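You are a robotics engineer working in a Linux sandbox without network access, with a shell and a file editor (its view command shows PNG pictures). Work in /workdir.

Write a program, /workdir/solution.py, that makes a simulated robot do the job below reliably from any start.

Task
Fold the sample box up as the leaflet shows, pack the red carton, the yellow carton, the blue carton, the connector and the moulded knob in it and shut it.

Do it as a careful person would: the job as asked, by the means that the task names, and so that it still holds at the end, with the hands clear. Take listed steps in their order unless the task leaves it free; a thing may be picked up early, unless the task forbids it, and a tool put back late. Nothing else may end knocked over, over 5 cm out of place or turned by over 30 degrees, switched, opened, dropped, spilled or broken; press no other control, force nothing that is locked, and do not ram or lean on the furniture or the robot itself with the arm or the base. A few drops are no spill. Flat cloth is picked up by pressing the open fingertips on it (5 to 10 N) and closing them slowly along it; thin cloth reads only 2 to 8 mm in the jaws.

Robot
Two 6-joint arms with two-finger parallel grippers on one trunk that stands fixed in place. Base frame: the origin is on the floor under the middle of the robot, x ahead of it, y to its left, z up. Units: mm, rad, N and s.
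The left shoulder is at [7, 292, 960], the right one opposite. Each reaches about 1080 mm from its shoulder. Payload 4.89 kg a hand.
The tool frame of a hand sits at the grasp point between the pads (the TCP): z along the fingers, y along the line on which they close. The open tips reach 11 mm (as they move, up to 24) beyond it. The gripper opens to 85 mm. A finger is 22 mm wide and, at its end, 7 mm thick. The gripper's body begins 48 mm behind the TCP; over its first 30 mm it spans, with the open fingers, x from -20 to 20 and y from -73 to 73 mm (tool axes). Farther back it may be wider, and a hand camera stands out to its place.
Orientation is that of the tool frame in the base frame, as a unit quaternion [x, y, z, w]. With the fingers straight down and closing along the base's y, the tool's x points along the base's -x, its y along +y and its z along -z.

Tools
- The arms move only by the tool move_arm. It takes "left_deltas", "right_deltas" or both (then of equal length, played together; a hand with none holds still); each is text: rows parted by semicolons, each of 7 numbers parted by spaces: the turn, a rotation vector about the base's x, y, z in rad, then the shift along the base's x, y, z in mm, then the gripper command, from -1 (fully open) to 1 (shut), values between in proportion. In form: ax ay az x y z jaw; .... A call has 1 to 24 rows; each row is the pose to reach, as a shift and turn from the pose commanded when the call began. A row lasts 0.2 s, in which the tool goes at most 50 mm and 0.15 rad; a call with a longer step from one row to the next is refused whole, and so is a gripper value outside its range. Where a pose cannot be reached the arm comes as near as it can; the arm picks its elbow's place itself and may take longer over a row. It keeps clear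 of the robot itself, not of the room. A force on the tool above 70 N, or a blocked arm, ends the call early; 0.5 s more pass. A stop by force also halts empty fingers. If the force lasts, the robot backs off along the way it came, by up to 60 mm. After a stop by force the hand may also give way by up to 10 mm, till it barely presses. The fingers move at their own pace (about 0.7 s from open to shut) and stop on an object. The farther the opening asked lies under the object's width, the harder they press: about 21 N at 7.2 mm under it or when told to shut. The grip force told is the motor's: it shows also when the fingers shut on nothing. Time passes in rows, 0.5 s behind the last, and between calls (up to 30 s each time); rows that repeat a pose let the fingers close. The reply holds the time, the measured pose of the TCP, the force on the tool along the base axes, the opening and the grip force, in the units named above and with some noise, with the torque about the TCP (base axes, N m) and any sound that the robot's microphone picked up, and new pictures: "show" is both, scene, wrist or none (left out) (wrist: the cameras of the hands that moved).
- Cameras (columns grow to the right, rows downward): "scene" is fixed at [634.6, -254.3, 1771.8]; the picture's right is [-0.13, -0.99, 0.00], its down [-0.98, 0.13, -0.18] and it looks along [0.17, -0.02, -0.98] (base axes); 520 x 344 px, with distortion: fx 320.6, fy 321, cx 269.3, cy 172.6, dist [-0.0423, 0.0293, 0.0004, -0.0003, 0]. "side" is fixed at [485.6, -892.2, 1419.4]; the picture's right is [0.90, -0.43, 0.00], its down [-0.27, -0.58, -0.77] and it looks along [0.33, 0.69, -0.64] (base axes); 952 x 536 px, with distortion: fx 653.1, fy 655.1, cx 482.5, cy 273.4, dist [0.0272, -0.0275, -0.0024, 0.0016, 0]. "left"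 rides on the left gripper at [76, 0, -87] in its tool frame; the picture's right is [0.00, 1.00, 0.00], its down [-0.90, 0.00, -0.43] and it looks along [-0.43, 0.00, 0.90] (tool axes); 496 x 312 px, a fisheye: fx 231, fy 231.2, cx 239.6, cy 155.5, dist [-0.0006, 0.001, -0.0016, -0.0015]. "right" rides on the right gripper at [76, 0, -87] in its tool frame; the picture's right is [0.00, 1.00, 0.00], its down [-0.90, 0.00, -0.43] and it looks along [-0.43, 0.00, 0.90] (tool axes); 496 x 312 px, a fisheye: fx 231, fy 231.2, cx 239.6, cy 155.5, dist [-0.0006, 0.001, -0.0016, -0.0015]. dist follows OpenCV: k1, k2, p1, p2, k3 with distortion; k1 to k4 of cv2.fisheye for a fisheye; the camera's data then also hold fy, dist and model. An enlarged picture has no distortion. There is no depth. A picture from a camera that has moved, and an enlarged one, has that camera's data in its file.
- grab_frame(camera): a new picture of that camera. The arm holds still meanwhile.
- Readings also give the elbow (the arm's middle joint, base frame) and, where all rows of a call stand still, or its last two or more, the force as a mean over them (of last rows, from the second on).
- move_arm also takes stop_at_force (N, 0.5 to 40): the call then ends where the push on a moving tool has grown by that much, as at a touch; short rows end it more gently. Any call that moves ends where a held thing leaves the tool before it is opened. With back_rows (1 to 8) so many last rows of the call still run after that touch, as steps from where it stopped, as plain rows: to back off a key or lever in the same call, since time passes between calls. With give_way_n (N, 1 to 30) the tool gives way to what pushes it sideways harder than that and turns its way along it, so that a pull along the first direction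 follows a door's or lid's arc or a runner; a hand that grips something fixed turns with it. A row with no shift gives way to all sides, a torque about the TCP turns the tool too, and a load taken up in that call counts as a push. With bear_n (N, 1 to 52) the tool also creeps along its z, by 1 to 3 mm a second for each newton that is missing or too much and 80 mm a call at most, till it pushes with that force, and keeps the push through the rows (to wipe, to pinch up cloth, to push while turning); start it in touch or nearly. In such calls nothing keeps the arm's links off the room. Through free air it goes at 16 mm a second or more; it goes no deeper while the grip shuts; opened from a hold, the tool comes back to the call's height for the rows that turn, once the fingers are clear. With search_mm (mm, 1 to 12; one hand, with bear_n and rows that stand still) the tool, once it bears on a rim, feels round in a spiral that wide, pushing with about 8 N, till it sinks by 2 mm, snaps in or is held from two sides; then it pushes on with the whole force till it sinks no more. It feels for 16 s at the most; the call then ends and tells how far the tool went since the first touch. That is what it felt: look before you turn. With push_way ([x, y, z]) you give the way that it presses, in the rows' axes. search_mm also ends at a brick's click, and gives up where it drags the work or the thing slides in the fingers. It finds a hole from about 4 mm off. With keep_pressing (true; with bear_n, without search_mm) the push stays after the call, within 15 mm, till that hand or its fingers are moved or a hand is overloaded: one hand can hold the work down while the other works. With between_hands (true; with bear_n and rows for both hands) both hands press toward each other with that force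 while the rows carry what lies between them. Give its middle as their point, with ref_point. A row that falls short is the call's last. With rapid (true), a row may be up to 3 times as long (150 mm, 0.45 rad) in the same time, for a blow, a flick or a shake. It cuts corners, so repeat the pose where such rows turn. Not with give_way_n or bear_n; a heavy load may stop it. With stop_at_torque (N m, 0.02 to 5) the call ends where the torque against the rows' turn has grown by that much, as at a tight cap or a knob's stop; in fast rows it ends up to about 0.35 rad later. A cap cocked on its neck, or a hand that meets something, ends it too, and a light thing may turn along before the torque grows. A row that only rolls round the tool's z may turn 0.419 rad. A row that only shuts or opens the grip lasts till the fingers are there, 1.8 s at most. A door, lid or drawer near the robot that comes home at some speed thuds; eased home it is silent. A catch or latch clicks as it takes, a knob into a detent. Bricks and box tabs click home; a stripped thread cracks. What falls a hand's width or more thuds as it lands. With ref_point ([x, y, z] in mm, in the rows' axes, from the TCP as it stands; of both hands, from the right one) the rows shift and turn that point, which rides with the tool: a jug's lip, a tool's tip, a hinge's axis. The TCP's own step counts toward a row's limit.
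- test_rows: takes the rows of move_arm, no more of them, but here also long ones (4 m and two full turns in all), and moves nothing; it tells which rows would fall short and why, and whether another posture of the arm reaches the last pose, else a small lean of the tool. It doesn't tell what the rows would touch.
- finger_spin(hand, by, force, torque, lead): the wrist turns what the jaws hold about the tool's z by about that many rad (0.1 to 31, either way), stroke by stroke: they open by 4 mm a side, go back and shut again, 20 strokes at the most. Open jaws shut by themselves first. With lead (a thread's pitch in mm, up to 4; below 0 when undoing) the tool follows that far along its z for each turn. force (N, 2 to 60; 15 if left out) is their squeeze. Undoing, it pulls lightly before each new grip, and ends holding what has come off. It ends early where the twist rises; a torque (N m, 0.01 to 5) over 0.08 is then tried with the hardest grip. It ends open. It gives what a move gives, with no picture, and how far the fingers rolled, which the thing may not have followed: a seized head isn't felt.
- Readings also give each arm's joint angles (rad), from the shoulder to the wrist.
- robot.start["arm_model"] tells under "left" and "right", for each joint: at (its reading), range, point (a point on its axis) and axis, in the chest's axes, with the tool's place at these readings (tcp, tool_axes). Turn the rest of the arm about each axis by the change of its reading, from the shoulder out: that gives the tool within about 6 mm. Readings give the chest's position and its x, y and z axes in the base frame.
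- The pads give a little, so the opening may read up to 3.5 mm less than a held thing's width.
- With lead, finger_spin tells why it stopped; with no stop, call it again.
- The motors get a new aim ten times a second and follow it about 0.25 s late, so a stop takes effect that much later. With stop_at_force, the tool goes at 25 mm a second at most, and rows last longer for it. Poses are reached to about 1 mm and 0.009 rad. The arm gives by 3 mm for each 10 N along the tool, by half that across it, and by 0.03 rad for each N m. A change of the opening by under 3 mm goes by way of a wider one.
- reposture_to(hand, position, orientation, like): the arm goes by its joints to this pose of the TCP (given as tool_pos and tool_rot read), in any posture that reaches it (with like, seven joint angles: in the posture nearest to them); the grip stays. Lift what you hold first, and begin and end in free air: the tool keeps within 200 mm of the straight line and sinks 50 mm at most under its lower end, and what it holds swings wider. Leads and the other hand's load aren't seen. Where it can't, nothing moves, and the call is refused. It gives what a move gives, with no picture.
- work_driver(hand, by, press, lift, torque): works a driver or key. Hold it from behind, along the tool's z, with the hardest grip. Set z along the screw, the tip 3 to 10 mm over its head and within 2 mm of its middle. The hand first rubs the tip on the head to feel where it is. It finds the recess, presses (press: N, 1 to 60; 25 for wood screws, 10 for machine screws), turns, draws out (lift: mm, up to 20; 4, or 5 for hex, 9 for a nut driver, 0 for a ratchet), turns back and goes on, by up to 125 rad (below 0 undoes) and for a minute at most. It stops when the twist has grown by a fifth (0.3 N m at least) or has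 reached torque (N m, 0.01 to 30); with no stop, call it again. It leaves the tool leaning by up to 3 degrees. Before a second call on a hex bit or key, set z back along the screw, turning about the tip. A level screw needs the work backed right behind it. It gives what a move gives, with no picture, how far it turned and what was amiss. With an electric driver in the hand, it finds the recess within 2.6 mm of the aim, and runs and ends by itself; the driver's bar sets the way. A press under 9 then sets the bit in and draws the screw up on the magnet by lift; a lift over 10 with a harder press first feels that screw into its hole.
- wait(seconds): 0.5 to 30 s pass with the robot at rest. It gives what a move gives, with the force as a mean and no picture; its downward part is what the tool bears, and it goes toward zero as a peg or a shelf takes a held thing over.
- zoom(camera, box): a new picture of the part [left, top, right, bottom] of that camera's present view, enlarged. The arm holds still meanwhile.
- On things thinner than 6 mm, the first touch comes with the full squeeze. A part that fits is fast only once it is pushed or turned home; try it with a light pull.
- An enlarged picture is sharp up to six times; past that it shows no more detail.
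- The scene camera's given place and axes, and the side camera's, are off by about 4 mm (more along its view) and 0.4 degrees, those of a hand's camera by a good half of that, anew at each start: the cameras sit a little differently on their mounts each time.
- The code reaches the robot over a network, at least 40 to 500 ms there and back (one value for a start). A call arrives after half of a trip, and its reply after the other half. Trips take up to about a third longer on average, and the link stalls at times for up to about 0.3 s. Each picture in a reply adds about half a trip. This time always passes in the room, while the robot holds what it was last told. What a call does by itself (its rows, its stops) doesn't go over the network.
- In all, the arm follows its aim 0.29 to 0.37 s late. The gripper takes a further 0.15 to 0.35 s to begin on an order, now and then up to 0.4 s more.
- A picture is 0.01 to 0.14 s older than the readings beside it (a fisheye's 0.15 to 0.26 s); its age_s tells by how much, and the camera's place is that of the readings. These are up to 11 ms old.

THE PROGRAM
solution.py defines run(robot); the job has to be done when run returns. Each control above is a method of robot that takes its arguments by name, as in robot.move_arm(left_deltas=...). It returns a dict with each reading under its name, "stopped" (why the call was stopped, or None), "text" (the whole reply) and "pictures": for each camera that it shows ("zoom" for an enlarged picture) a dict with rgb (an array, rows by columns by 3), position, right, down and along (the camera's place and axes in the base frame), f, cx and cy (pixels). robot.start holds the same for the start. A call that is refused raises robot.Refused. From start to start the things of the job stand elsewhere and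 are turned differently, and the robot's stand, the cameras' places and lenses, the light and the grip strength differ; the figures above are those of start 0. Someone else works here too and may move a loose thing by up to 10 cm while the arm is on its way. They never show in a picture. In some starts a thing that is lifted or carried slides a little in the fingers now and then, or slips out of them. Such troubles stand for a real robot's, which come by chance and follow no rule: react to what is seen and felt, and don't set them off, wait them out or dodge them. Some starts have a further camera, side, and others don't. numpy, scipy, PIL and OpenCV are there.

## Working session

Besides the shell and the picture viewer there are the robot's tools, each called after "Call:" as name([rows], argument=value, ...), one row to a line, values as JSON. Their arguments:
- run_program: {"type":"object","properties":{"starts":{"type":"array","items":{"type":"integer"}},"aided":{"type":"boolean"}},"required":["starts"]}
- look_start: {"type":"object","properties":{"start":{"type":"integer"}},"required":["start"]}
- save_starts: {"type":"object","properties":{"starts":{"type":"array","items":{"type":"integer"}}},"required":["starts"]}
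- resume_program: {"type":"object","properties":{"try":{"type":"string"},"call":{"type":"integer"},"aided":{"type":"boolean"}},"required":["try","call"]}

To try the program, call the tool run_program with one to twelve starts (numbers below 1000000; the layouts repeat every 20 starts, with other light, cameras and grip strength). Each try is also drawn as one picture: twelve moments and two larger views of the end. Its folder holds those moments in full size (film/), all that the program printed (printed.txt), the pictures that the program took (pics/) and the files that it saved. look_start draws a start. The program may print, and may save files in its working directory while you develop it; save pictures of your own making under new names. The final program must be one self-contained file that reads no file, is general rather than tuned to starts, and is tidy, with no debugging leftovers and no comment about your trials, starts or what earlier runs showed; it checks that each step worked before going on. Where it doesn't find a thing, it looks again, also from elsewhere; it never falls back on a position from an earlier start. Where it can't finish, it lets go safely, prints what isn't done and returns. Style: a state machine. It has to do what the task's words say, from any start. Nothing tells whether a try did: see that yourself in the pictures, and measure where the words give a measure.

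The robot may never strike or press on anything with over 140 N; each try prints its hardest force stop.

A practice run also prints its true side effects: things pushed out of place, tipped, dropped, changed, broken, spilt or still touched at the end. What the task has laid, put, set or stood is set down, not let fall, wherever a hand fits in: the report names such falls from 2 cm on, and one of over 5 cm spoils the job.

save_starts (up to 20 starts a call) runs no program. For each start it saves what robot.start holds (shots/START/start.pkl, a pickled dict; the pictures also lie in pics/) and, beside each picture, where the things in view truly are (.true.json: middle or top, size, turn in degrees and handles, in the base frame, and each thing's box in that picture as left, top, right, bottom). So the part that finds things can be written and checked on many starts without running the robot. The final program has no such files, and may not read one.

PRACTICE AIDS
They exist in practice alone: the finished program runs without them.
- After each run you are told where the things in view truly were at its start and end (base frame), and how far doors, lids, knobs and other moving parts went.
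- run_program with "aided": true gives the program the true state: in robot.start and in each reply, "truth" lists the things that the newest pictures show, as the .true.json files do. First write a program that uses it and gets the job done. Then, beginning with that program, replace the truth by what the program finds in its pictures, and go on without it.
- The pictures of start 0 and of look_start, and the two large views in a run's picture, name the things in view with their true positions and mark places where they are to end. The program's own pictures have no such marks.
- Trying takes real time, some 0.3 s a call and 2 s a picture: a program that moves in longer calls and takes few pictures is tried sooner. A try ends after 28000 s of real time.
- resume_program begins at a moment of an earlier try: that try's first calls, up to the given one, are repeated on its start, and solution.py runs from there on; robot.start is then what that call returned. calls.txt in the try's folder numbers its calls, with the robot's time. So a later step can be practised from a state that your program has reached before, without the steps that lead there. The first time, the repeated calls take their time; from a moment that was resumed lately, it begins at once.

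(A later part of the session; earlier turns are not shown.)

```bash
cd /workdir && sed -n 266,332p src/job.py; cat src/motion.py
```

```text
        arms.move({hand: [path[-1].shifted(UP * height / 7), path[-1]] + [path[-1].but(width=over.width)] * 4}, step=10)
        self.lift(hand)

    def in_place(self, distance, slack, turned=0):
        """Whether the box lies at this distance from the edge; if it does not, it is brought there."""
        goal = Frame(self.edge.point(self.station, distance), self.edge.yaw + turned)
        across, along, _ = np.abs(goal.local(self.box.origin))
        spin = wrap(goal.yaw - self.box.yaw)
        if across < 35 and along + 1.5 * abs(spin) < slack:
            return True
        if max(self.box.folds['side', s] for s in (1, -1)) > 60:
            self.carry(goal)
        else:
            self.drag(route(self.box, goal, spin))
        return False

    # ------------------------------------------------------------ states: folding

    def holder(self, hand, v):
        """A shut hand that leans to its own side and holds the box down."""
        s = self.side(hand)
        return self.reaching(hand, Pose(self.box.point(25 * s, v, 9), self.outward, self.box.way(25 * s, 0)))

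    def hold_down(self, hand, pose):
        self.arms.move({hand: [pose] * 2})
        self.arms.press([hand], 38, keep=True)

    def sweep(self, hand, hold, panel, leaves, seconds, **path):
        """One hand holds the box down; the other lifts an overhanging flap, bends it over and keeps it there."""
        hover, arc, off = sweep_path(self.box, panel, **path)
        self.approach({OTHER[hand]: hold.shifted(UP * 45), hand: hover})
        self.hold_down(OTHER[hand], hold)
        self.expect({panel: leaves})
        self.arms.move({hand: arc})
        self.arms.call('wait', seconds=seconds)
        self.arms.move({hand: off + [off[-1].raised(self.table + 70)]})
        self.lift(*HANDS)

    def sides(self):
        box = self.look()
        flat = [h for h in (self.near, self.far) if box.folds['side', self.side(h)] < 62]
        if not flat:
            return 'ears'
        if self.in_place(FOR_SIDES, 11):
            hand = flat[0]
            self.sweep(hand, self.holder(OTHER[hand], 32), ('side', self.side(hand)), leaves=77, seconds=5,
                       along=-47, top=147, facing=self.outward, lean=45)
        return 'sides'

    def ears(self):
        box, arms = self.look(), self.arms
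        straight = [ear for ear in EARS if box.folds[ear] < 55]
        if not straight:
            return 'front_wall'
        s = straight[0][1]
        hand = self.hand_at(s)
        ears, hold = [ear for ear in straight if ear[1] == s], self.holder(OTHER[hand], 26)
        paths = [arms.within_reach(hand, lambda lean: ear_path(box, s, ear[2], lean), arms.homeward(hand, box.origin))
                 for ear in ears]
        over = lambda pose: pose.raised(self.table + 70)
        self.approach({OTHER[hand]: hold.shifted(UP * 45), hand: over(paths[0][0])})
        self.hold_down(OTHER[hand], hold)
        for ear, path in zip(ears, paths):
            self.expect({ear: 80})
            arms.move({hand: [over(path[0])] + path[:-3]})
            arms.call('wait', seconds=2)
            arms.move({hand: path[-3:] + [over(path[-1])]})
"""Folds the sample box, packs it and shuts it.

The box is followed as a model of panels and creases that is fitted to the hand cameras' pictures. Flaps are lifted
from below where they overhang the table's edge, and are bent past their place because the card springs back.
Lengths are in mm and angles in degrees.
"""
import re
from collections import Counter

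import cv2
import numpy as np
from scipy import ndimage
from scipy.spatial.transform import Rotation

UP = np.array([0.0, 0.0, 1.0])
HANDS = ('left', 'right')
OTHER = {'left': 'right', 'right': 'left'}


class Setback(Exception):
    """A step did not work."""


# ---------------------------------------------------------------- geometry

def unit(v):
    v = np.asarray(v, float)
    return v / np.linalg.norm(v)


def turn(axis, degrees):
    return Rotation.from_rotvec(unit(axis) * np.radians(degrees)).as_matrix()


def wrap(degrees, period=360):
    return (degrees + period / 2) % period - period / 2


def heading(v):
    return np.degrees(np.arctan2(v[1], v[0]))


def planar(degrees):
    return np.array([np.cos(np.radians(degrees)), np.sin(np.radians(degrees))])


def level(degrees):
    return np.array([*planar(degrees), 0.0])


def apart(a, b):
    return np.hypot(a[0] - b[0], a[1] - b[1])


def clearance(polygon, points):
    """The least distance of the points from the polygon's convex hull, seen from above; negative inside."""
    hull = cv2.convexHull(np.float32(polygon)[:, :2].copy())
    return min((-cv2.pointPolygonTest(hull, (float(p[0]), float(p[1])), True) for p in points), default=np.inf)


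class Frame:
    """A frame on the table top: u and v lie in it, z is the height over it."""

    def __init__(self, origin, yaw):
        self.origin, self.yaw = np.array(origin, float), wrap(yaw)
        self.R = np.stack([level(yaw), level(yaw + 90), UP], 1)

    def point(self, u, v, z=0.0):
        return self.origin + self.way(u, v, z)

    def way(self, u, v, z=0.0):
        return self.R @ np.array([u, v, z], float)

    def local(self, p):
        return (np.asarray(p, float) - self.origin) @ self.R


# ---------------------------------------------------------------- moving

REACH = 910.0
ROLL = 150.0


def tip_length(width):
    """How far the fingertips reach beyond the TCP at this opening."""
    return float(np.interp(width, [0, 10, 20, 40, 60, 75, 85], [24, 24, 23.7, 22, 18.5, 14.5, 11]))


class Pose:
    """A hand's pose: the middle between its fingertips, the way its camera faces while it is upright,
    the lean of its body (a level vector), its opening and the opening asked of it."""

    def __init__(self, tip, facing, lean=(0, 0, 0), width=0.0, asked=None):
        self.tip, self.facing, self.lean = np.array(tip, float), facing, np.array(lean, float)
        self.width, self.asked = width, width if asked is None else asked

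    @classmethod
    def from_axes(cls, tip, R, width):
        body = -R[:, 2]
        lean = level(heading(body)) * np.degrees(np.arccos(np.clip(body[2], -1, 1)))
        tilt = Rotation.from_rotvec(np.radians(np.cross(UP, lean))).as_matrix()
        return cls(tip, heading(tilt.T @ R[:, 0]), lean, width)

    @property
    def R(self):
        tilt = Rotation.from_rotvec(np.radians(np.cross(UP, self.lean))).as_matrix()
        return tilt @ np.stack([level(self.facing), level(self.facing - 90), -UP], 1)

    @property
    def tcp(self):
        return self.tip - self.R[:, 2] * tip_length(self.width)

    def but(self, **changes):
        values = dict(tip=self.tip, facing=self.facing, lean=self.lean, width=self.width)
        if 'width' not in changes:
            values['asked'] = self.asked
        return Pose(**(values | changes))

    def shifted(self, by):
        return self.but(tip=self.tip + by)

    def raised(self, height):
        return self.but(tip=[*self.tip[:2], max(self.tip[2], height)])

    def carried(self, start, end):
        """This pose as it rides along with a frame that goes from start to end."""
        return self.but(tip=end.point(*start.local(self.tip)), facing=self.facing + end.yaw - start.yaw,
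                        lean=end.R @ start.R.T @ self.lean)

    def fingers(self, step=1.0):
        """Points on the edges of both fingers, from the middle of their tips."""
        back = np.arange(0, 60, step)
        thick = np.interp(back, [0, 6.9, 7, 30, 52, 60], [7, 7, 13, 15, 33, 39])
        wide = np.where(back < 7, 11, 14)
        return np.concatenate([np.stack([x * wide, side * (self.width / 2 + y * thick), -back], 1)
                               for x in (-1, 0, 1) for side in (-1, 1) for y in (0, 1)]) @ self.R.T

    def gap(self, points):
        """The least distance from the points to the fingers, knuckles, body and camera."""
        half, local = self.width / 2, (points - self.tip) @ self.R
        local[:, 1] = np.abs(local[:, 1])
        blocks = np.array([[(-11, half, -7), (11, half + 7, 0)], [(-14, half, -32), (14, half + 14, -7)],
                           [(-14, 0, -46), (14, half + 22, -32)], [(-20, 0, -110), (20, 73, -58)],
                           [(-14, 0, -58), (14, half + 33, -46)], [(-55, 0, -200), (100, 38, -105)]])
        outside = np.maximum(blocks[:, 0] - local[:, None], local[:, None] - blocks[:, 1])
        return np.linalg.norm(np.maximum(outside, 0), axis=2).min()


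class Arms:
    """Moves the two hands through lists of poses and keeps the newest readings."""

    def __init__(self, robot):
        self.robot, self.reading, self.calls, self.clicks = robot, dict(robot.start), 0, 0
        chest, axes = np.array(robot.start['chest position']), np.array(robot.start['chest axes'])
        self.base = {h: chest + np.array(robot.start['arm_model'][h]['point'][0]) @ axes for h in HANDS}
        self.aim = {h: self.pose(h, min(self.width(h), 85.0)) for h in HANDS}

    def call(self, name, **arguments):
        reply = getattr(self.robot, name)(**arguments)
        self.reading.update(reply)
        self.calls += 1
        self.clicks += reply['text'].count('click')
        return reply

    def width(self, hand):
        return self.reading[hand + '_gripper_width']

    def bearing(self, hand):
        """How hard the hand presses down."""
        return self.reading[hand + '_wrist_force'][2]

    def pose(self, hand, width=None):
        R = Rotation.from_quat(self.reading[hand + '_tool_rot']).as_matrix()
        width = self.aim[hand].width if width is None else width
        return Pose.from_axes(self.reading[hand + '_tool_pos'] + R[:, 2] * tip_length(width), R, width)

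    def settle(self, *hands):
        """Takes the measured pose as the commanded one; right when the hand bears no load."""
        for hand in hands:
            self.aim[hand] = self.pose(hand).but(asked=self.aim[hand].asked)

    def homeward(self, hand, point):
        return level(heading(self.base[hand] - point))

    def roll(self, hand, pose):
        """The wrist's roll: zero when the camera faces the arm's own base."""
        return wrap(pose.facing - heading(self.base[hand] - pose.tip))

    def stretch(self, hand, poses):
        """The greatest distance of the wrist from the shoulder."""
        return max(np.linalg.norm(p.tcp - 242 * p.R[:, 2] - self.base[hand]) for p in poses)

    def within_reach(self, hand, path, way, most=30):
        """The poses path(lean) for the least lean along this way with which the arm reaches them all."""
        for degrees in range(0, most + 1, 2):
            poses = path(way * degrees)
            if self.stretch(hand, poses) <= REACH:
                break
        return poses

    def rows_between(self, hand, a, b, step):
        swing = wrap(heading(self.base[hand] - b.tip) - heading(self.base[hand] - a.tip))
        spin = self.roll(hand, b) - self.roll(hand, a) + swing
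        angle = np.radians(np.hypot(spin, np.linalg.norm(b.lean - a.lean)) * 1.1)
        distance = np.linalg.norm(b.tcp - a.tcp)
        count = max(1, int(np.ceil(max(distance / step, (distance + 24 * angle) / 47, angle / 0.145))))
        mix = lambda p, q, k: p + (q - p) * k / count
        return [Pose(mix(a.tip, b.tip, k), mix(a.facing, a.facing + spin, k), mix(a.lean, b.lean, k),
                     mix(a.width, b.width, k), b.asked if k == count else mix(a.asked, b.asked, k))
                for k in range(1, count + 1)]

    def row(self, hand, pose):
        start = self.aim[hand]
        jaw = np.clip(1 - 2 * pose.asked / 85, -1, 1)
        values = [*Rotation.from_matrix(pose.R @ start.R.T).as_rotvec(), *(pose.tcp - start.tcp), jaw]
        return ' '.join('%.5f' % x for x in values)

    def move(self, paths, step=44.0, carrying=False, show=None, **options):
        """Runs each hand through its poses. Returns whether a touch (stop_at_force) ended the motion early."""
        rows = {h: [row for a, b in zip([self.aim[h]] + poses, poses) for row in self.rows_between(h, a, b, step)]
                for h, poses in paths.items()}
        count = max(len(r) for r in rows.values())
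        for first in range(0, count, 24):
            batch = {h: [r[min(k, len(r) - 1)] for k in range(first, min(count, first + 24))]
                     for h, r in rows.items()}
            deltas = {h + '_deltas': '; '.join(self.row(h, p) for p in r) for h, r in batch.items()}
            reply = self.call('move_arm', **deltas, **options, **({'show': show} if show and first + 24 >= count else {}))
            stopped, short = reply['stopped'], 'out of reach' in reply['text']
            if not stopped and not short:
                self.aim.update({h: r[-1] for h, r in batch.items()})
                continue
            found = re.search(r'stopped in row (\d+)', reply['text'])
            done = first + (int(found[1]) if found else 24)
            rest = {h: r[min(done, len(r) - 1):] for h, r in rows.items()}
            self.aim.update({h: r[0] for h, r in rest.items()})
            self.settle(*paths)
            if stopped and 'left the tool' in stopped and not carrying:
                return self.move(rest, step, carrying, show, **options)
            if stopped and 'left the tool' not in stopped and 'stop_at_force' in options:
                return True
            raise Setback(stopped or 'a pose is out of reach')
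        return False

    def press(self, hands, force, keep=False):
        """Presses straight down where the hands stand."""
        for _ in range(4):
            self.move({h: [self.aim[h]] * 6 for h in hands}, bear_n=force, push_way=[0, 0, -1],
                      **({'keep_pressing': True} if keep else {}))
            if all(self.bearing(h) > 0.6 * force for h in hands):
                return
        raise Setback('nothing bears the hand where it presses')
```

```bash
cd /workdir && cat src/model.py src/paths.py
```

```text
# ---------------------------------------------------------------- the box and the things to pack

CARD = 3.0


def mirrored(half):
    return half + [(-u, v) for u, v in reversed(half)]


def blank_panels():
    """Each panel of the flat blank: its parent, a point of its crease, the way it runs from there, its outline."""
    panels = {
        'floor': (None, (0, 0), (0, 1), mirrored([(86.5, -64), (86.5, 64)])),
        'front': ('floor', (0, -64), (0, -1), mirrored([(88.3, -105), (88.3, -64)])),
        'top': ('front', (0, -105), (0, -1), mirrored([(84.5, -111.7), (84.5, -105)])),
        'inner': ('top', (0, -111.7), (0, -1), mirrored([(30.5, -149.6), (33, -152.5), (63, -152.5), (65.5, -149.6),
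                                                         (81.7, -149.6), (84, -111.7)])),
        'back': ('floor', (0, 64), (0, 1), mirrored([(86.8, 64), (86.8, 105)])),
        'lid': ('back', (0, 105), (0, 1), mirrored([(83.3, 105), (83.3, 223)])),
        'tuck': ('lid', (0, 223), (0, 1), mirrored([(77.2, 223), (67.3, 256)]))}
    for s in (1, -1):
        flip = lambda outline: [(s * u, v) for u, v in outline[::s]]
        panels['side', s] = ('floor', (86.5 * s, 0), (s, 0), flip([(86.5, -61.5), (127.8, -61.5), (127.8, 61.5),
                                                                   (86.5, 61.5)]))
        panels['ear', s, -1] = (('side', s), (0, -60.7), (0, -1), flip([(90.3, -113), (116, -113), (126.2, -92.7),
                                                                        (126.2, -60.7), (90.3, -60.7)]))
        panels['ear', s, 1] = (('side', s), (0, 60.7), (0, 1), flip([(90.3, 60.7), (126.2, 60.7), (126.2, 91),
                                                                     (116.5, 109.4), (90.3, 109.4)]))
        panels['wing', s] = ('lid', (81.8 * s, 0), (s, 0), flip([(81.8, 111.5), (89.5, 112.6), (95.5, 117), (103, 125),
                                                                 (109, 134.7), (115.2, 148.3), (115.2, 204), (81.8, 217)]))
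    return panels


PANELS = blank_panels()


class Box(Frame):
    """The sample box: the frame of its floor (v points to the lid) and the angle of each crease."""

    def __init__(self, origin, yaw, folds=None):
        super().__init__(origin, yaw)
        self.folds = {name: 0.0 for name in PANELS} | (folds or {})

    def at(self, frame):
        return Box(frame.origin, frame.yaw, self.folds)

    def folded(self, folds):
        return Box(self.origin, self.yaw, self.folds | folds)

    def placements(self):
        """For each panel, the turn and shift that take its flat mid-plane to where it is now."""
        placed = {None: (self.R, self.point(0, 0, CARD / 2))}
        for name, (parent, crease, run, _) in PANELS.items():
            (c, s), out, crease = planar(self.folds[name]), np.array([*run, 0.0]), np.array([*crease, 0.0])
            fold = np.eye(3) + (c - 1) * (np.outer(out, out) + np.outer(UP, UP)) \
                + s * (np.outer(UP, out) - np.outer(out, UP))
            R, t = placed[parent]
            placed[name] = (R @ fold, t + R @ (crease - fold @ crease))
        del placed[None]
        return placed

    def outlines(self, offset=0.0):
        return {name: np.array([(u, v, offset) for u, v in PANELS[name][3]]) @ R.T + t
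                for name, (R, t) in self.placements().items()}

    def corners(self):
        return np.concatenate(list(self.outlines().values()))


SIZES = {'red carton': (42, 30, 17), 'yellow carton': (42, 30, 17), 'blue carton': (42, 30, 17),
         'connector': (46, 18, 17), 'moulded knob': (32, 32, 16)}


class Thing(Frame):
    """One of the things to pack, as it lies: u runs along its longer level side."""

    def __init__(self, name, origin, yaw, size=None):
        super().__init__(origin, yaw)
        self.name, self.size, self.round = name, size or SIZES[name], 'knob' in name

    def at(self, frame):
        return Thing(self.name, frame.origin, frame.yaw, self.size)

    def corners(self):
        a, b, height = self.size
        ring = [planar(k * 22.5) * a / 2 for k in range(16)] if self.round else rectangle(a, b)
        return np.array([self.point(u, v, z) for z in (0, height) for u, v in ring])

    def footprint(self):
        return self.corners()[:16 if self.round else 4]

    def rim(self):
        top = self.footprint() + UP * self.size[2]
        return np.concatenate([top + (np.roll(top, 1, 0) - top) * k / 6 for k in range(6)])


def rectangle(length, width):
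    return [(-length / 2, -width / 2), (length / 2, -width / 2), (length / 2, width / 2), (-length / 2, width / 2)]

# ---------------------------------------------------------------- paths on the box
# s is +1 or -1: the side of the box, along its u, from which a hand works.

def touching(pose, box, panel, place, gap=0.0):
    """The pose, shifted so that its fingers touch the panel from outside at this place of the flat blank."""
    R, t = box.placements()[panel]
    outline = np.array(PANELS[panel][3])
    fingers = pose.fingers() @ R
    flat = fingers[:, :2] + place
    over = ((flat >= outline.min(0) - 1) & (flat <= outline.max(0) + 1)).all(1)
    return pose.but(tip=R @ [*place, -CARD / 2 - fingers[over, 2].max() - gap] + t)


def sweep_path(box, panel, along, top, facing, lean):
    """A leaning finger's way in under an overhanging flap, round with it up to the angle top, and off it again."""
    parent, crease, run, outline = PANELS[panel]
    out, length = box.placements()[parent][0] @ [*run, 0], np.max((np.array(outline) - crease) @ run)
    finger = Pose(box.origin, facing, out * lean)

    def at(angle):
        radius = length - np.interp(angle, [0, 45, 130], [8, 11, 12])
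        place = np.add(crease, np.multiply(run, radius)) + along * np.abs(run[::-1])
        return touching(finger, box.folded({panel: angle}), panel, place)

    arc = [at(a) for a in np.linspace(0, top, int(top / 10) + 1)]
    outside = arc[0].shifted(out * 28 - UP * 4)
    return outside.shifted(UP * 50), [outside, arc[0].shifted(-UP * 4)] + arc, arc[::-3][1:4]


def ear_path(box, s, end, lean):
    """An upright finger's way round with an ear, and back off it."""
    ear, finger = ('ear', s, end), Pose(box.origin, heading(box.way(s, 0)), lean)

    def at(angle, gap=0.0):
        pose = touching(finger, box.folded({('side', s): 86, ear: angle}), ear, (103 * s, 90.7 * end), gap)
        return pose.but(tip=[*pose.tip[:2], box.origin[2] + 18])

    return [at(0, 14)] + [at(a) for a in np.linspace(0, 155, 11)] + [at(a) for a in (125, 100, 75)]


def front_path(box, s):
    """A finger's way in under the front wall, up with it, and over with the inner wall."""
    out, facing = box.way(0, -1), heading(box.way(s, 0))
    at = lambda folds, lean, v: touching(Pose(box.origin, facing, out * lean), box.folded(folds), 'inner', (30 * s, v))
    rise = [at({'front': a, 'top': 0, 'inner': 0}, 45 - a / 6, np.interp(a, [0, 45], [-142, -140]))
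            for a in np.linspace(0, 90, 11)]
    roll = [at({'front': 90, 'top': a, 'inner': 0}, np.interp(a, [0, 70], [30, 0]), -140) for a in range(10, 91, 10)]
    outside = rise[0].shifted(out * 30 - UP * 4)
    return outside.shifted(UP * 50), [outside, rise[0].shifted(-UP * 4)] + rise, roll


def front_pinch(box, s, angle, slack=0.0):
    """Upright jaws with one pad behind the front wall and one tip on the inner wall, turned over by this angle."""
    out, z = np.array([-6.7, 42.5]) + 28 * planar(90 + angle) - CARD / 2 * planar(180 + angle)
    width = CARD / 2 + slack - out
    return Pose(box.point(30 * s, -64 - out - width / 2, z), heading(box.way(s, 0)), width=width)


def back_path(box, s):
    """A finger's way under the overhanging lid and along it toward the back wall, which it raises."""
    out = box.way(s * np.cos(np.radians(30)), np.sin(np.radians(30)))
    return [touching(Pose(box.origin, heading(out), out * np.interp(a, [40, 90], [62, 50])),
                     box.folded({'back': a, 'lid': 0}), 'lid', (60 * s, np.interp(a, [0, 22, 50, 90], [199, 192, 126, 116])))
            for a in np.linspace(0, 93, 14)]


def lid_ridge(back, lid):
    """Where the tuck's crease is, as (v, z)."""
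    return np.array([64, CARD / 2]) + 41 * planar(back) + 118 * planar(back + lid)


def straddle(box, s, rear, front, aside=0.0):
    """Jaws whose tips are at these two places (v, z) over the box's middle."""
    span = np.subtract(front, rear)
    tilt = 180 - heading(span)
    R = turn(box.way(1, 0), -tilt) @ turn(box.way(0, 1), s * aside) @ Pose(box.origin, heading(box.way(s, 0))).R
    middle = rear + span / 2 + 11 * np.sin(np.radians(aside)) * planar(90 - tilt)
    return Pose.from_axes(box.point(0, *middle), R, np.linalg.norm(span))


def lid_push(box, s, back, lid, below, lean):
    """Open jaws round the tuck, the rear pad pushing the lid from behind."""
    way = back + lid
    off = CARD / 2 + below * np.tan(np.radians(max(0, 90 - way - lean)))
    rear = lid_ridge(back, lid) - below * planar(way) + off * planar(way - 90)
    return straddle(box, s, rear, rear + 60 * planar(180 - lean), 8)


def lid_cradle(box, s, lid, tuck, on_lid, on_tuck, aside=0.0):
    """Jaws with one tip on the lid and one on the tuck, at these distances from the crease between them."""
    ridge, way = lid_ridge(90, lid), 90 + lid
    return straddle(box, s, ridge - on_lid * planar(way) + CARD / 2 * planar(way - 90),
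                    ridge + on_tuck * planar(way + tuck) + CARD / 2 * planar(way + tuck - 90), aside)


def wall_pinch(box, s, z, width, asked=None):
    """Jaws round the front wall that lean out over a side, clear of the lid's way."""
    return Pose(box.point(49 * s, -60, z), heading(box.way(s, 0)), box.way(45 * s, 0), width, asked)


def route(start, goal, spin, lead=1.0):
    """Frames from start to goal; with lead under 1 the turn comes early, over 1 late."""
    a, b = start.point(0, 40), goal.point(0, 40)
    steps = max(2, int(max(apart(a, b) / 20, abs(spin) / 8)) + 1)
    yaws = [(k / steps, start.yaw + spin * (k / steps) ** lead) for k in range(steps + 1)]
    return [Frame(a + (b - a) * k - 40 * level(yaw + 90), yaw) for k, yaw in yaws]
```

```bash
cd /workdir && cat src/vision.py; cat dev/hooks.py
```

```text
# ---------------------------------------------------------------- seeing

class View:
    """A picture with its camera. Colours are relative to the table's; mount corrects the camera's given pose."""

    def __init__(self, camera, picture, mount, table_points):
        self.camera, self.picture = camera, picture
        self.remount(mount)
        rgb = picture['rgb'].astype(np.float32) + 1
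        self.size = np.array(rgb.shape[1::-1])
        self.colour = rgb / self.table_colour(rgb, table_points)
        self.brightness = self.colour.max(2)
        red, green, blue = self.colour.transpose(2, 0, 1)
        self.brown = red - blue
        self.card = np.clip(np.minimum(self.brown, 4 * (red - green) + 0.1) / (self.brightness + 0.1) / 0.25, 0, 1)

    def remount(self, mount):
        given = np.array([self.picture[k] for k in ('right', 'down', 'along')], float)
        self.position = self.picture['position'] + mount[:3] @ given
        self.axes = Rotation.from_rotvec(np.radians(mount[3:])).as_matrix() @ given

    def table_colour(self, rgb, table_points):
        pixels = self.pixels(table_points)
        pixels = pixels[self.shows(pixels)].astype(int)
        colours = rgb[pixels[:, 1], pixels[:, 0]] if len(pixels) > 30 else rgb[::4, ::4].reshape(-1, 3)
        colours = colours[colours[:, 1] > 0.7 * np.percentile(colours[:, 1], 90)]
        warmth = np.log(colours[:, 0] / colours[:, 2])
        return np.median(colours[warmth < np.percentile(warmth, 15) + 0.15], 0)

    def pixels(self, points):
        x, y, z = np.moveaxis((np.asarray(points, float) - self.position) @ self.axes.T, -1, 0)
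        lens, k = self.picture, self.picture.get('dist', np.zeros(5))
        if lens.get('model') == 'fisheye':
            r = np.hypot(x, y) + 1e-9
            angle = np.minimum(np.arctan2(r, z), 1.5)
            scale = angle * np.polyval([*k[3::-1], 1], angle ** 2) / r
            a, b = x * scale, y * scale
        else:
            a, b = np.clip(x / np.maximum(z, 1), -2, 2), np.clip(y / np.maximum(z, 1), -2, 2)
            r2 = a * a + b * b
            scale = np.polyval([k[4], k[1], k[0], 1], r2)
            a, b = (a * scale + 2 * k[2] * a * b + k[3] * (r2 + 2 * a * a),
                    b * scale + 2 * k[3] * a * b + k[2] * (r2 + 2 * b * b))
        return np.stack([lens['f'] * a + lens['cx'], lens.get('fy', lens['f']) * b + lens['cy']], -1)

    def shows(self, pixels, margin=2):
        return ((pixels >= margin) & (pixels <= self.size - 1 - margin)).all(-1)

    def onto_table(self, points, height):
        """Where the lines of sight through these points meet the table top."""
        rays = points - self.position
        return self.position + rays * ((height - self.position[2]) / rays[..., 2:])

    def silhouette(self, box):
        mask = np.zeros(self.size[::-1], np.uint8)
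        for offset in (-CARD / 2, CARD / 2):
            for outline in box.outlines(offset).values():
                ends = np.roll(outline, -1, 0)
                points = (outline[:, None] + (ends - outline)[:, None] * np.arange(6)[:, None] / 6).reshape(-1, 3)
                cv2.fillPoly(mask, [np.round(self.pixels(points) * 16).astype(np.int32)], 1, shift=4)
        return mask.astype(np.float32)

    def response(self, name):
        """How much each pixel looks like the named thing, from 0 to 1."""
        red, green, blue = self.colour.transpose(2, 0, 1)
        if 'knob' in name:
            grey = np.clip(1.5 - 6 * (self.brightness - self.colour.min(2)) / (self.brightness + 0.25), 0, 1)
            return np.clip((1 - self.brightness) / 0.5, 0, 1) * grey
        amount = {'red carton': np.minimum(red - green, red + blue - 2 * green),
                  'yellow carton': np.minimum(green - blue - 1.8 * (red - green), red - blue),
                  'blue carton': np.minimum(blue - green, red + blue - 2 * green),
                  'connector': green - np.maximum(red, blue)}[name]
        return np.clip(amount / (self.brightness + 0.15) / 0.25, 0, 1)


def sample(image, pixels):
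    values = ndimage.map_coordinates(image, [pixels[..., 1].ravel(), pixels[..., 0].ravel()], order=1)
    return values.reshape(pixels.shape[:-1])


def grid(frame, us, vs, z=0.0):
    """Points of a frame; rows go with v, columns with u."""
    u, v = np.meshgrid(us, vs)
    return frame.origin + np.stack([u, v, np.full(u.shape, z)], -1) @ frame.R.T


def search_box(view, box, span):
    """The pose near the given one at which the box's silhouette best matches the card in the view."""
    cell, half = 5.0, 60
    steps = np.arange(-half - int(span / cell), half + int(span / cell) + 1) * cell
    seen = sample(view.card, view.pixels(grid(Frame(box.origin, 0), steps, steps))).astype(np.float32)
    best = (-1.0, box)
    for yaw in np.arange(0, 360, 4.0):
        mask = np.zeros((2 * half + 1,) * 2, np.uint8)
        for outline in Box(box.origin, yaw, box.folds).outlines().values():
            cells = (view.onto_table(outline, box.origin[2]) - box.origin)[:, :2] / cell + half
            cv2.fillPoly(mask, [np.round(cells).astype(np.int32)], 1)
        band = cv2.dilate(mask, np.ones((9, 9), np.uint8)) - mask
        template = (mask / mask.sum() - band / band.sum()).astype(np.float32)
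        _, score, _, (column, row) = cv2.minMaxLoc(cv2.matchTemplate(seen, template, cv2.TM_CCORR))
        if score > best[0]:
            best = (score, Box(box.origin + [steps[column + half], steps[row + half], 0], yaw, box.folds))
    return best


def rim_points():
    """Points along the panels' outlines: their panel, their flat place and the outward direction there."""
    owners, places, outward = [], [], []
    for index, (_, _, _, outline) in enumerate(PANELS.values()):
        outline = np.array(outline, float)
        sense = np.sign(cv2.contourArea(outline.astype(np.float32), True))
        for a, b in zip(outline, np.roll(outline, -1, 0)):
            count = int(np.linalg.norm(b - a) / 6)
            for k in range(count):
                owners.append(index)
                places.append([*(a + (b - a) * (k + 1) / (count + 1)), 0])
                outward.append(unit([b[1] - a[1], a[0] - b[0], 0]) * sense)
    return np.array(owners), np.array(places), np.array(outward)


RIM_OWNERS, RIM_PLACES, RIM_OUTWARD = rim_points()


def placed_rim(box, chosen, places):
    turns, shifts = (np.array(x)[RIM_OWNERS[chosen]] for x in zip(*box.placements().values()))
    return np.einsum('nij,nj->ni', turns, places) + shifts


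class EdgeMatch:
    """The points of the box's rim that a view should show against the background, and where it does show them."""

    def __init__(self, view, box, reach):
        self.view, every = view, np.arange(len(RIM_OWNERS))
        at = lambda shift: view.pixels(placed_rim(box, every, RIM_PLACES + shift))
        middle = at(0)
        along = at(np.cross(UP, RIM_OUTWARD)) - middle
        normal = along[:, ::-1] * [1, -1] / np.linalg.norm(along, axis=1, keepdims=True)
        mask = view.silhouette(box)
        thickness = np.abs(((at(UP * CARD) - middle) * normal).sum(1))
        beyond = lambda sign: sum(sample(mask, middle + sign * normal * (thickness[:, None] / 2 + d)) for d in (2, 4))
        normal *= np.where(beyond(1) > beyond(-1), -1, 1)[:, None]
        free = (beyond(1) < 0.3) & (beyond(-1) > 1.7) & view.shows(middle, reach + 3)

        # The card's face ends at its nearer rim; its cut edge, where seen, is darker and counts in part.
        world = placed_rim(box, every, RIM_PLACES)
        near = np.sign(((placed_rim(box, every, RIM_PLACES + UP) - world) * (view.position - world)).sum(1))
        cut_seen = ((at(UP * near[:, None]) - middle) * normal).sum(1) < 0
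        places = RIM_PLACES + UP * (near * CARD * np.where(cut_seen, 0.5 - CUT_SHARE, 0.5))[:, None]
        expected = view.pixels(placed_rim(box, every, places))

        offsets = np.arange(-reach - 3, reach + 3.01, 0.5)
        line = expected[:, None] + normal[:, None] * offsets[:, None]
        drop = -ndimage.gaussian_filter1d(sample(view.brown, line), 1.6, axis=1, order=1, mode='nearest')
        card, light = sample(view.card, line), sample(view.brightness, line)
        plausible = (card[:, :-12] > 0.5) & (card[:, 12:] < 0.4) & (light[:, 12:] > 0.25)
        peak = np.argmax(drop[:, 6:-6] * plausible / (1 + (offsets[6:-6] / reach) ** 2), 1)
        before, top, after = (drop[every, peak + k] for k in (5, 6, 7))
        found = free & plausible[every, peak] & (top > 0.012) & (top >= before) & (top >= after)
        shift = offsets[peak + 6] + 0.25 * (before - after) / np.minimum(before - 2 * top + after, -1e-9)

        hidden = sample(view.brightness, expected + 3 * normal) < 0.25
        self.expected = np.flatnonzero(free & ~hidden | found)
        self.chosen, self.places, self.normal = every[found], places[found], normal[found]
        self.seen = (expected + normal * shift[:, None])[found]
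        self.spread = np.hypot(0.35, 0.25 * thickness * cut_seen)[found]

    def errors(self, box):
        """The distance of each edge found from the model's, in units of its uncertainty."""
        pixels = self.view.pixels(placed_rim(box, self.chosen, self.places))
        return ((pixels - self.seen) * self.normal).sum(1) / self.spread


CUT_SHARE = 0.3


def fit_box(views, box, loose=None, mounts=None, height=0.01, reaches=(14, 7, 4, 3)):
    """Fits the box's pose and its loose creases (name: uncertainty) to the edges in the views, and with mounts also
    the cameras' poses. Returns the box and the share of its rim that is where it should be."""
    loose, cameras, start = loose or {}, sorted({v.camera for v in views}) if mounts else [], box
    spreads = np.array([50, 50, 30, height, *loose.values(),
                        *np.ravel([MOUNT_SPREAD[c] for c in cameras])])

    def apply(values):
        x, y, yaw, z, *rest = values * spreads
        for camera, mount in zip(cameras, np.reshape(rest[len(loose):], (-1, 6))):
            mounts[camera] = mount
            for view in views:
                if view.camera == camera:
                    view.remount(mount)
        return Box(start.origin + [x, y, z], start.yaw + yaw,
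                   start.folds | {name: start.folds[name] + change for name, change in zip(loose, rest)})

    def errors(values, matches):
        trial = apply(values)
        return np.concatenate([m.errors(trial) for m in matches])

    values = np.zeros(len(spreads))
    for reach in reaches:
        matches = [EdgeMatch(view, apply(values), reach) for view in views]
        for scale in (2.0 * reach, reach, 0.5 * reach):
            now = errors(values, matches)
            slopes = np.array([errors(values + step, matches) - now for step in np.eye(len(values)) * 1e-4]).T / 1e-4
            weights = 0.25 / (1 + (now / scale) ** 2) ** 2
            values = values - np.linalg.solve(slopes.T * weights @ slopes + np.eye(len(values)),
                                              slopes.T @ (weights * now) + values)
    agreeing = (np.abs(errors(values, matches)) < 3).sum()
    return apply(values), agreeing / max(40, sum(len(m.expected) for m in matches))


MOUNT_SPREAD = {'left': (2, 2, 3, 0.25, 0.25, 0.25), 'right': (2, 2, 3, 0.25, 0.25, 0.25),
                'scene': (4, 4, 6, 0.4, 0.4, 0.4)}


def edge_strength(view, frame, us, vs):
    """For each v, how much darker it gets across the line along u, going toward smaller v."""
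    pixels = view.pixels(grid(frame, us, vs))
    light = ndimage.gaussian_filter1d(np.log(sample(view.colour[..., 1], pixels) + 0.1), 1, axis=0, order=1)
    clear = view.shows(pixels) & (ndimage.maximum_filter1d(sample(view.card, pixels), 7, axis=0) < 0.5)
    return (np.clip(light, -0.04, 0.04) * clear).sum(1) / np.maximum(clear.sum(1), len(us) / 2) / 0.04


def find_edge(views, frame, turns, us, vs):
    """The table edge that runs most nearly along the frame's u, as a frame on it whose v points onto the table."""
    strength = np.array([sum(edge_strength(view, Frame(frame.origin, frame.yaw + t), us, vs) for view in views)
                         for t in turns]) / len(views)
    row, column = np.unravel_index(np.argmax(strength), strength.shape)
    weights = np.clip(strength - 0.8 * strength.max(), 0, None)
    weights *= (lambda labels: labels == labels[row, column])(ndimage.label(weights > 0)[0])
    turned = Frame(frame.origin, frame.yaw + weights.sum(1) @ turns / weights.sum())
    return strength.max(), Frame(turned.point(0, weights.sum(0) @ vs / weights.sum()), turned.yaw)


def find_side(view, edge, sign):
    """How far the table reaches along its front edge, to the right (sign 1) or left (sign -1)."""
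    distances = np.arange(-650, -140, 3.0)
    strength = edge_strength(view, Frame(edge.point(0, 200), edge.yaw + 90 * sign), np.arange(-180, 181, 6.0),
                             distances)
    strong = np.flatnonzero(strength > max(0.45, 0.6 * strength.max()))
    return -sign * distances[strong[-1] if len(strong) else 0]


def outline_score(view, response, thing, offsets):
    """How well the thing's outline, shifted by each offset, lies on the edge of the response."""
    hull = cv2.convexHull(view.pixels(thing.corners()).astype(np.float32))[:, 0]
    sides = np.roll(hull, -1, 0) - hull
    lengths = np.linalg.norm(sides, axis=1)
    run = (np.arange(40) + 0.5) / 40 * lengths.sum()
    side = np.searchsorted(np.cumsum(lengths), run)
    points = hull[side] + sides[side] * (1 - (np.cumsum(lengths)[side] - run) / lengths[side])[:, None]
    normals = sides[side][:, ::-1] * [1, -1] / lengths[side, None]
    middle = thing.point(0, 0, thing.size[2] / 2)
    points = points + (view.pixels(middle + offsets) - view.pixels(middle))[:, None]
    gap = max(1.0, lengths.sum() / 130)
    return np.clip(sample(response, points - gap * normals) - sample(response, points + gap * normals), 0, 1).mean(1)


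def fit_thing(view, guess, span):
    """The best pose of a thing near the guess, lying on any of its faces, and how well it fits."""
    response, (a, b, c) = view.response(guess.name), SIZES[guess.name]
    best = (-1.0, guess)
    for size, trust in [((a, b, c), 1.0)] + ([] if b < c + 2 or guess.round else [((a, c, b), 0.9), ((b, c, a), 0.9)]):
        thing, step, turns = Thing(guess.name, guess.origin, guess.yaw, size), span / 6, np.arange(-90, 90, 15.0)
        for count in (6, 3, 3):
            offsets = grid(Frame((0, 0, 0), 0), *[np.arange(-count, count + 1) * step] * 2).reshape(-1, 3)
            turns = turns[:1] * 0 if guess.round else turns
            scores = np.array([outline_score(view, response, thing.at(Frame(thing.origin, thing.yaw + t)), offsets)
                               for t in turns])
            row, column = np.unravel_index(np.argmax(scores), scores.shape)
            thing = thing.at(Frame(thing.origin + offsets[column], thing.yaw + turns[row]))
            step, turns = step / 2.5, np.arange(-3, 4) * (turns[-1] - turns[0]) / max(len(turns) - 1, 1) / 3
        best = max(best, (scores.max() * trust, thing), key=lambda x: x[0])
    return best


def search_thing(view, name, places):
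    """The best match for the named thing among a grid of places on the table."""
    pixels = view.pixels(places + UP * 10)
    seen = sample(view.response(name), pixels)
    blobs = ndimage.gaussian_filter(seen, 3.5) - ndimage.gaussian_filter(seen, 7)
    peaks = np.argwhere((blobs == ndimage.maximum_filter(blobs, 11)) & (blobs > 0.01))
    peaks = sorted(peaks, key=lambda p: -blobs[p[0], p[1]])[:4]
    return max([fit_thing(view, Thing(name, places[row, column], 0), 15) for row, column in peaks],
               key=lambda x: x[0], default=(0.0, None))


def fold_seen(views, box, name):
    """The angle of a crease at which the box's silhouette covers the most card and the least else."""
    angles = np.arange(0, 121, 10.0)
    gains = [(2 * view.card - 1) * (view.brightness > 0.25) for view in views]
    scores = [sum((view.silhouette(box.folded({name: a})) * gain).sum() for view, gain in zip(views, gains))
              - 1.5 * abs(a - box.folds[name]) for a in [box.folds[name], *angles]]
    return [box.folds[name], *angles][np.argmax(scores)]


def read_box(views, box, unsure):
    """The box as the views show it, given its likely pose and the creases whose angles are in doubt."""
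    box = fit_box(views, box, reaches=(14, 7))[0]
    for name in unsure:
        box = box.folded({name: fold_seen(views, box, name)})
    loose = {name: 8 if name in unsure else 2 for name, angle in box.folds.items() if angle > 2}
    return fit_box(views, box, loose, reaches=(7, 4, 3))

# ---- development only
import pickle,time,traceback
np.set_printoptions(precision=1,suppress=True,linewidth=220)
LOG=open('log.txt','w')
def log(*a):
    print(*a,file=LOG); LOG.flush()
TRUTH={}; COUNT=[0]; JOB=[None]; SHOT=[0]
OPT=globals().get('OPT',{})
def note(r):
    for t in r.get('truth') or []: TRUTH[t['name']]=dict(t,call=COUNT[0])
SHORT={('side',-1):('left side','Ls'),('side',1):('right side','Rs'),('ear',-1,-1):('left front ear','LF'),('ear',1,-1):('right front ear','RF'),('ear',-1,1):('left back ear','LB'),('ear',1,1):('right back ear','RB'),'front':('front wall','fw'),'top':('wall top','wt'),'inner':('inner wall','iw'),'back':('back wall','bw'),'lid':('lid','lid'),'tuck':('lid flap','tk'),('wing',-1):('left lid wing','Lw'),('wing',1):('right lid wing','Rw')}
def true_box():
    t=TRUTH.get('sample box')
    if not t: return None
    f={k:TRUTH['sample box '+n]['now'] for k,(n,_) in SHORT.items() if 'sample box '+n in TRUTH}
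    B=Box([*t['centre'][:2],740],t['yaw'],f)
    if 'sample box lid' in TRUTH:
        q=B.local(TRUTH['sample box lid']['pivot']); B.folds['back']=np.degrees(np.arctan2(q[2]-1.5,q[1]-64))*(TRUTH['sample box lid']['call']>=t['call'])
    return B
def angles(B): return ' '.join('%s%.0f'%(v[1],B.folds[k]) for k,v in SHORT.items() if abs(B.folds[k])>2)
_call=Arms.call
def _logged(s,name,**k):
    r=_call(s,name,**k); COUNT[0]+=1; note(r)
    if 't' in r:
        hs=[h for h in HANDS if h+'_deltas' in k] or HANDS
        extra=[l for l in r['text'].split('\n') if not l.startswith(('t:','left_','right_','chest','left joints','right joints','stopped in','truth'))]
        B=true_box()
        log(COUNT[0],name[:4],'t',r['t'],*[f"{h[0]} p{s.pose(h,min(85,s.width(h))).tip} F{np.array(s.reading[h+'_wrist_force'])} w{s.width(h)} q6 {np.degrees(s.reading[h+'_joint angles'][6]):.0f}" for h in hs],(r['stopped'] or '')[:150],*[e[:200] for e in extra],'|',angles(B) if B else '')
    return r
Arms.call=_logged
def dump(kind,views,**more):
    SHOT[0]+=1
    pickle.dump(dict(kind=kind,call=COUNT[0],pictures=[(v.camera,v.picture) for v in views],truth=dict(TRUTH),job=state_of(JOB[0]),**more),open('v%03d_%s.pkl'%(SHOT[0],kind),'wb'))
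def plain(x):
    if isinstance(x,(Frame,Pose)): return ('@',type(x).__name__,{k:plain(v) for k,v in vars(x).items()})
    if isinstance(x,dict): return {k:plain(v) for k,v in x.items()}
    return x
def unplain(x):
    if isinstance(x,tuple) and len(x)==3 and isinstance(x[0],str) and x[0]=='@':
        o=object.__new__(globals()[x[1]]); o.__dict__.update({k:unplain(v) for k,v in x[2].items()}); return o
    if isinstance(x,dict): return {k:unplain(v) for k,v in x.items()}
    return x
def state_of(j): return {k:plain(v) for k,v in vars(j).items() if k not in('arms','scene')}
def box_error(B):
    T=true_box()
    return 'err %s %.1f z%.1f | seen %s | true %s'%(T.local(B.origin)[:2],wrap(B.yaw-T.yaw),B.origin[2],angles(B),angles(T)) if T else 'at %s %.1f | seen %s'%(B.origin,B.yaw,angles(B))
_read_box=read_box
def read_box(views,box,unsure):
    dump('look',views); t0=time.process_time()
    B,q=_read_box(views,box,unsure); T=true_box()
    log('##',COUNT[0],'look v%d q%.2f'%(SHOT[0],q),box_error(B),'cpu%.1f'%(time.process_time()-t0))
    if OPT.get('help') and T:
        if apart(T.origin,B.origin)>3 or abs(wrap(T.yaw-B.yaw))>1.5: B=B.at(Frame([*T.origin[:2],B.origin[2]],T.yaw)); log('## HELP pose')
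        bad={k:T.folds[k] for k in SHORT if abs(T.folds[k]-B.folds[k])>20 and abs(T.folds[k])<170 and TRUTH.get('sample box '+SHORT[k][0] if k!='back' else 'sample box lid',{}).get('call',-9)>=COUNT[0]-1}
        if bad: B=B.folded(bad); log('## HELP folds',bad)
        q=1
    return B,q
_go=Job.go
def _approach(s,goals):
    views=s.go(goals,look=True); dump('guard',views)
    return views
_guard=Job.approach
def approach(s,goals):
    views=s.go(goals,look=True); dump('guard',views); go=s.go; s.go=lambda *a,**k:views
    B,q=fit_box(views,s.box,reaches=(6,3)); T=true_box()
    try: _guard(s,goals); verdict='ok'
    except Setback as e: verdict=e
    finally: del s.go
    log('##',COUNT[0],'guard v%d q%.2f'%(SHOT[0],q),s.box.local(B.origin)[:2],verdict,'true shift',s.box.local(T.origin)[:2] if T else '')
    if OPT.get('help') and T:
        if apart(T.origin,s.box.origin)>5: raise Setback('HELP moved')
    elif verdict!='ok': raise verdict
Job.approach=approach
_fit_box=fit_box
def fit_box(views,box,loose=None,mounts=None,**k):
    if mounts: dump('calib',views)
    B,q=_fit_box(views,box,loose,mounts,**k)
    if mounts:
        log('## calib q%.2f'%q,box_error(B),{c:np.round(m,2).tolist() for c,m in mounts.items()})
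        if OPT.get('help'): q=1
    return B,q
def thing_error(t):
    T=TRUTH.get(t.name)
    return '%s %s size %s '%(t.name,t.origin,t.size)+('err %s %.0f tilt %s'%((t.origin-T['centre'])[:2],0 if t.round else wrap(t.yaw-T['yaw'],180),T['tilt']) if T else '')
_search_thing=search_thing; _fit_thing=fit_thing; DEPTH=[0]
def helped(q,t,name):
    T=TRUTH.get(name)
    if OPT.get('help') and T and (t is None or q<0.3 or apart(t.origin,T['centre'])>5 or t.size!=SIZES[name] or (not t.round and abs(wrap(t.yaw-T['yaw'],180))>10)):
        log('## HELP thing'); return 1,Thing(name,[*T['centre'][:2],T['foot_top_z'][0]],T['yaw'])
    return q,t
def search_thing(view,name,places):
    dump('search',[view],name=name,places=places[::max(1,len(places)-1),::max(1,places.shape[1]-1)]); DEPTH[0]+=1
    q,t=_search_thing(view,name,places); DEPTH[0]-=1
    log('##',COUNT[0],'search v%d %s q%.2f'%(SHOT[0],view.camera,q),thing_error(t) if t else name+' none')
    return helped(q,t,name)
def fit_thing(view,guess,span):
    q,t=_fit_thing(view,guess,span)
    if DEPTH[0]: return q,t
    dump('fit',[view],guess=plain(guess)); log('##',COUNT[0],'fit v%d q%.2f'%(SHOT[0],q),thing_error(t))
    return helped(q,t,guess.name)
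class Halt(Exception): pass
def wrap_state(name):
    f=getattr(Job,name)
    def g(s):
        if name==OPT.get('until'): raise Halt()
        JOB[0]=s; pickle.dump((name,state_of(s),{h:vars(p) for h,p in s.arms.aim.items()}),open('s%03d_%s.pkl'%(COUNT[0],name),'wb'))
        log('## ---- call',COUNT[0],'t%.0f'%s.arms.reading['t'],name,*(['edge',s.edge.origin,'%.1f'%s.edge.yaw,s.ends] if name in('calibrate','make_room') else []))
        try: return f(s)
        except Exception as e:
            log('## SETBACK',repr(e)[:300],[x.lineno for x in traceback.extract_tb(e.__traceback__)])
            if not isinstance(e,(Setback,s.arms.robot.Refused)): log(traceback.format_exc())
            OPT['setbacks']=OPT.get('setbacks',9)-1
            if OPT['setbacks']<0: raise Halt()
            raise
    setattr(Job,name,g)
for _n in STEPS: wrap_state(_n)
_run=run
def run(robot):
    note(robot.start)
    if 'resume' in OPT:
        name,st,aims=pickle.loads(OPT['resume']); COUNT[0]=OPT['call']
        robot.start.setdefault('arm_model',{h:{'point':[(60,y,0)]} for h,y in(('left',420),('right',-420))})
        def init(s,robot):
            s.arms=Arms(robot); s.locked=False; s.__dict__.update(unplain(st)); s.last_look=None
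            for h in HANDS: s.arms.aim[h].width=aims[h]['width']; s.arms.aim[h].asked=aims[h]['asked']; s.arms.settle(h)
        Job.__init__=init; Job.find=lambda s:name
    try: _run(robot)
    except Halt: pass
    log('## end call',COUNT[0],'t%.0f'%JOB[0].arms.reading['t'])
```

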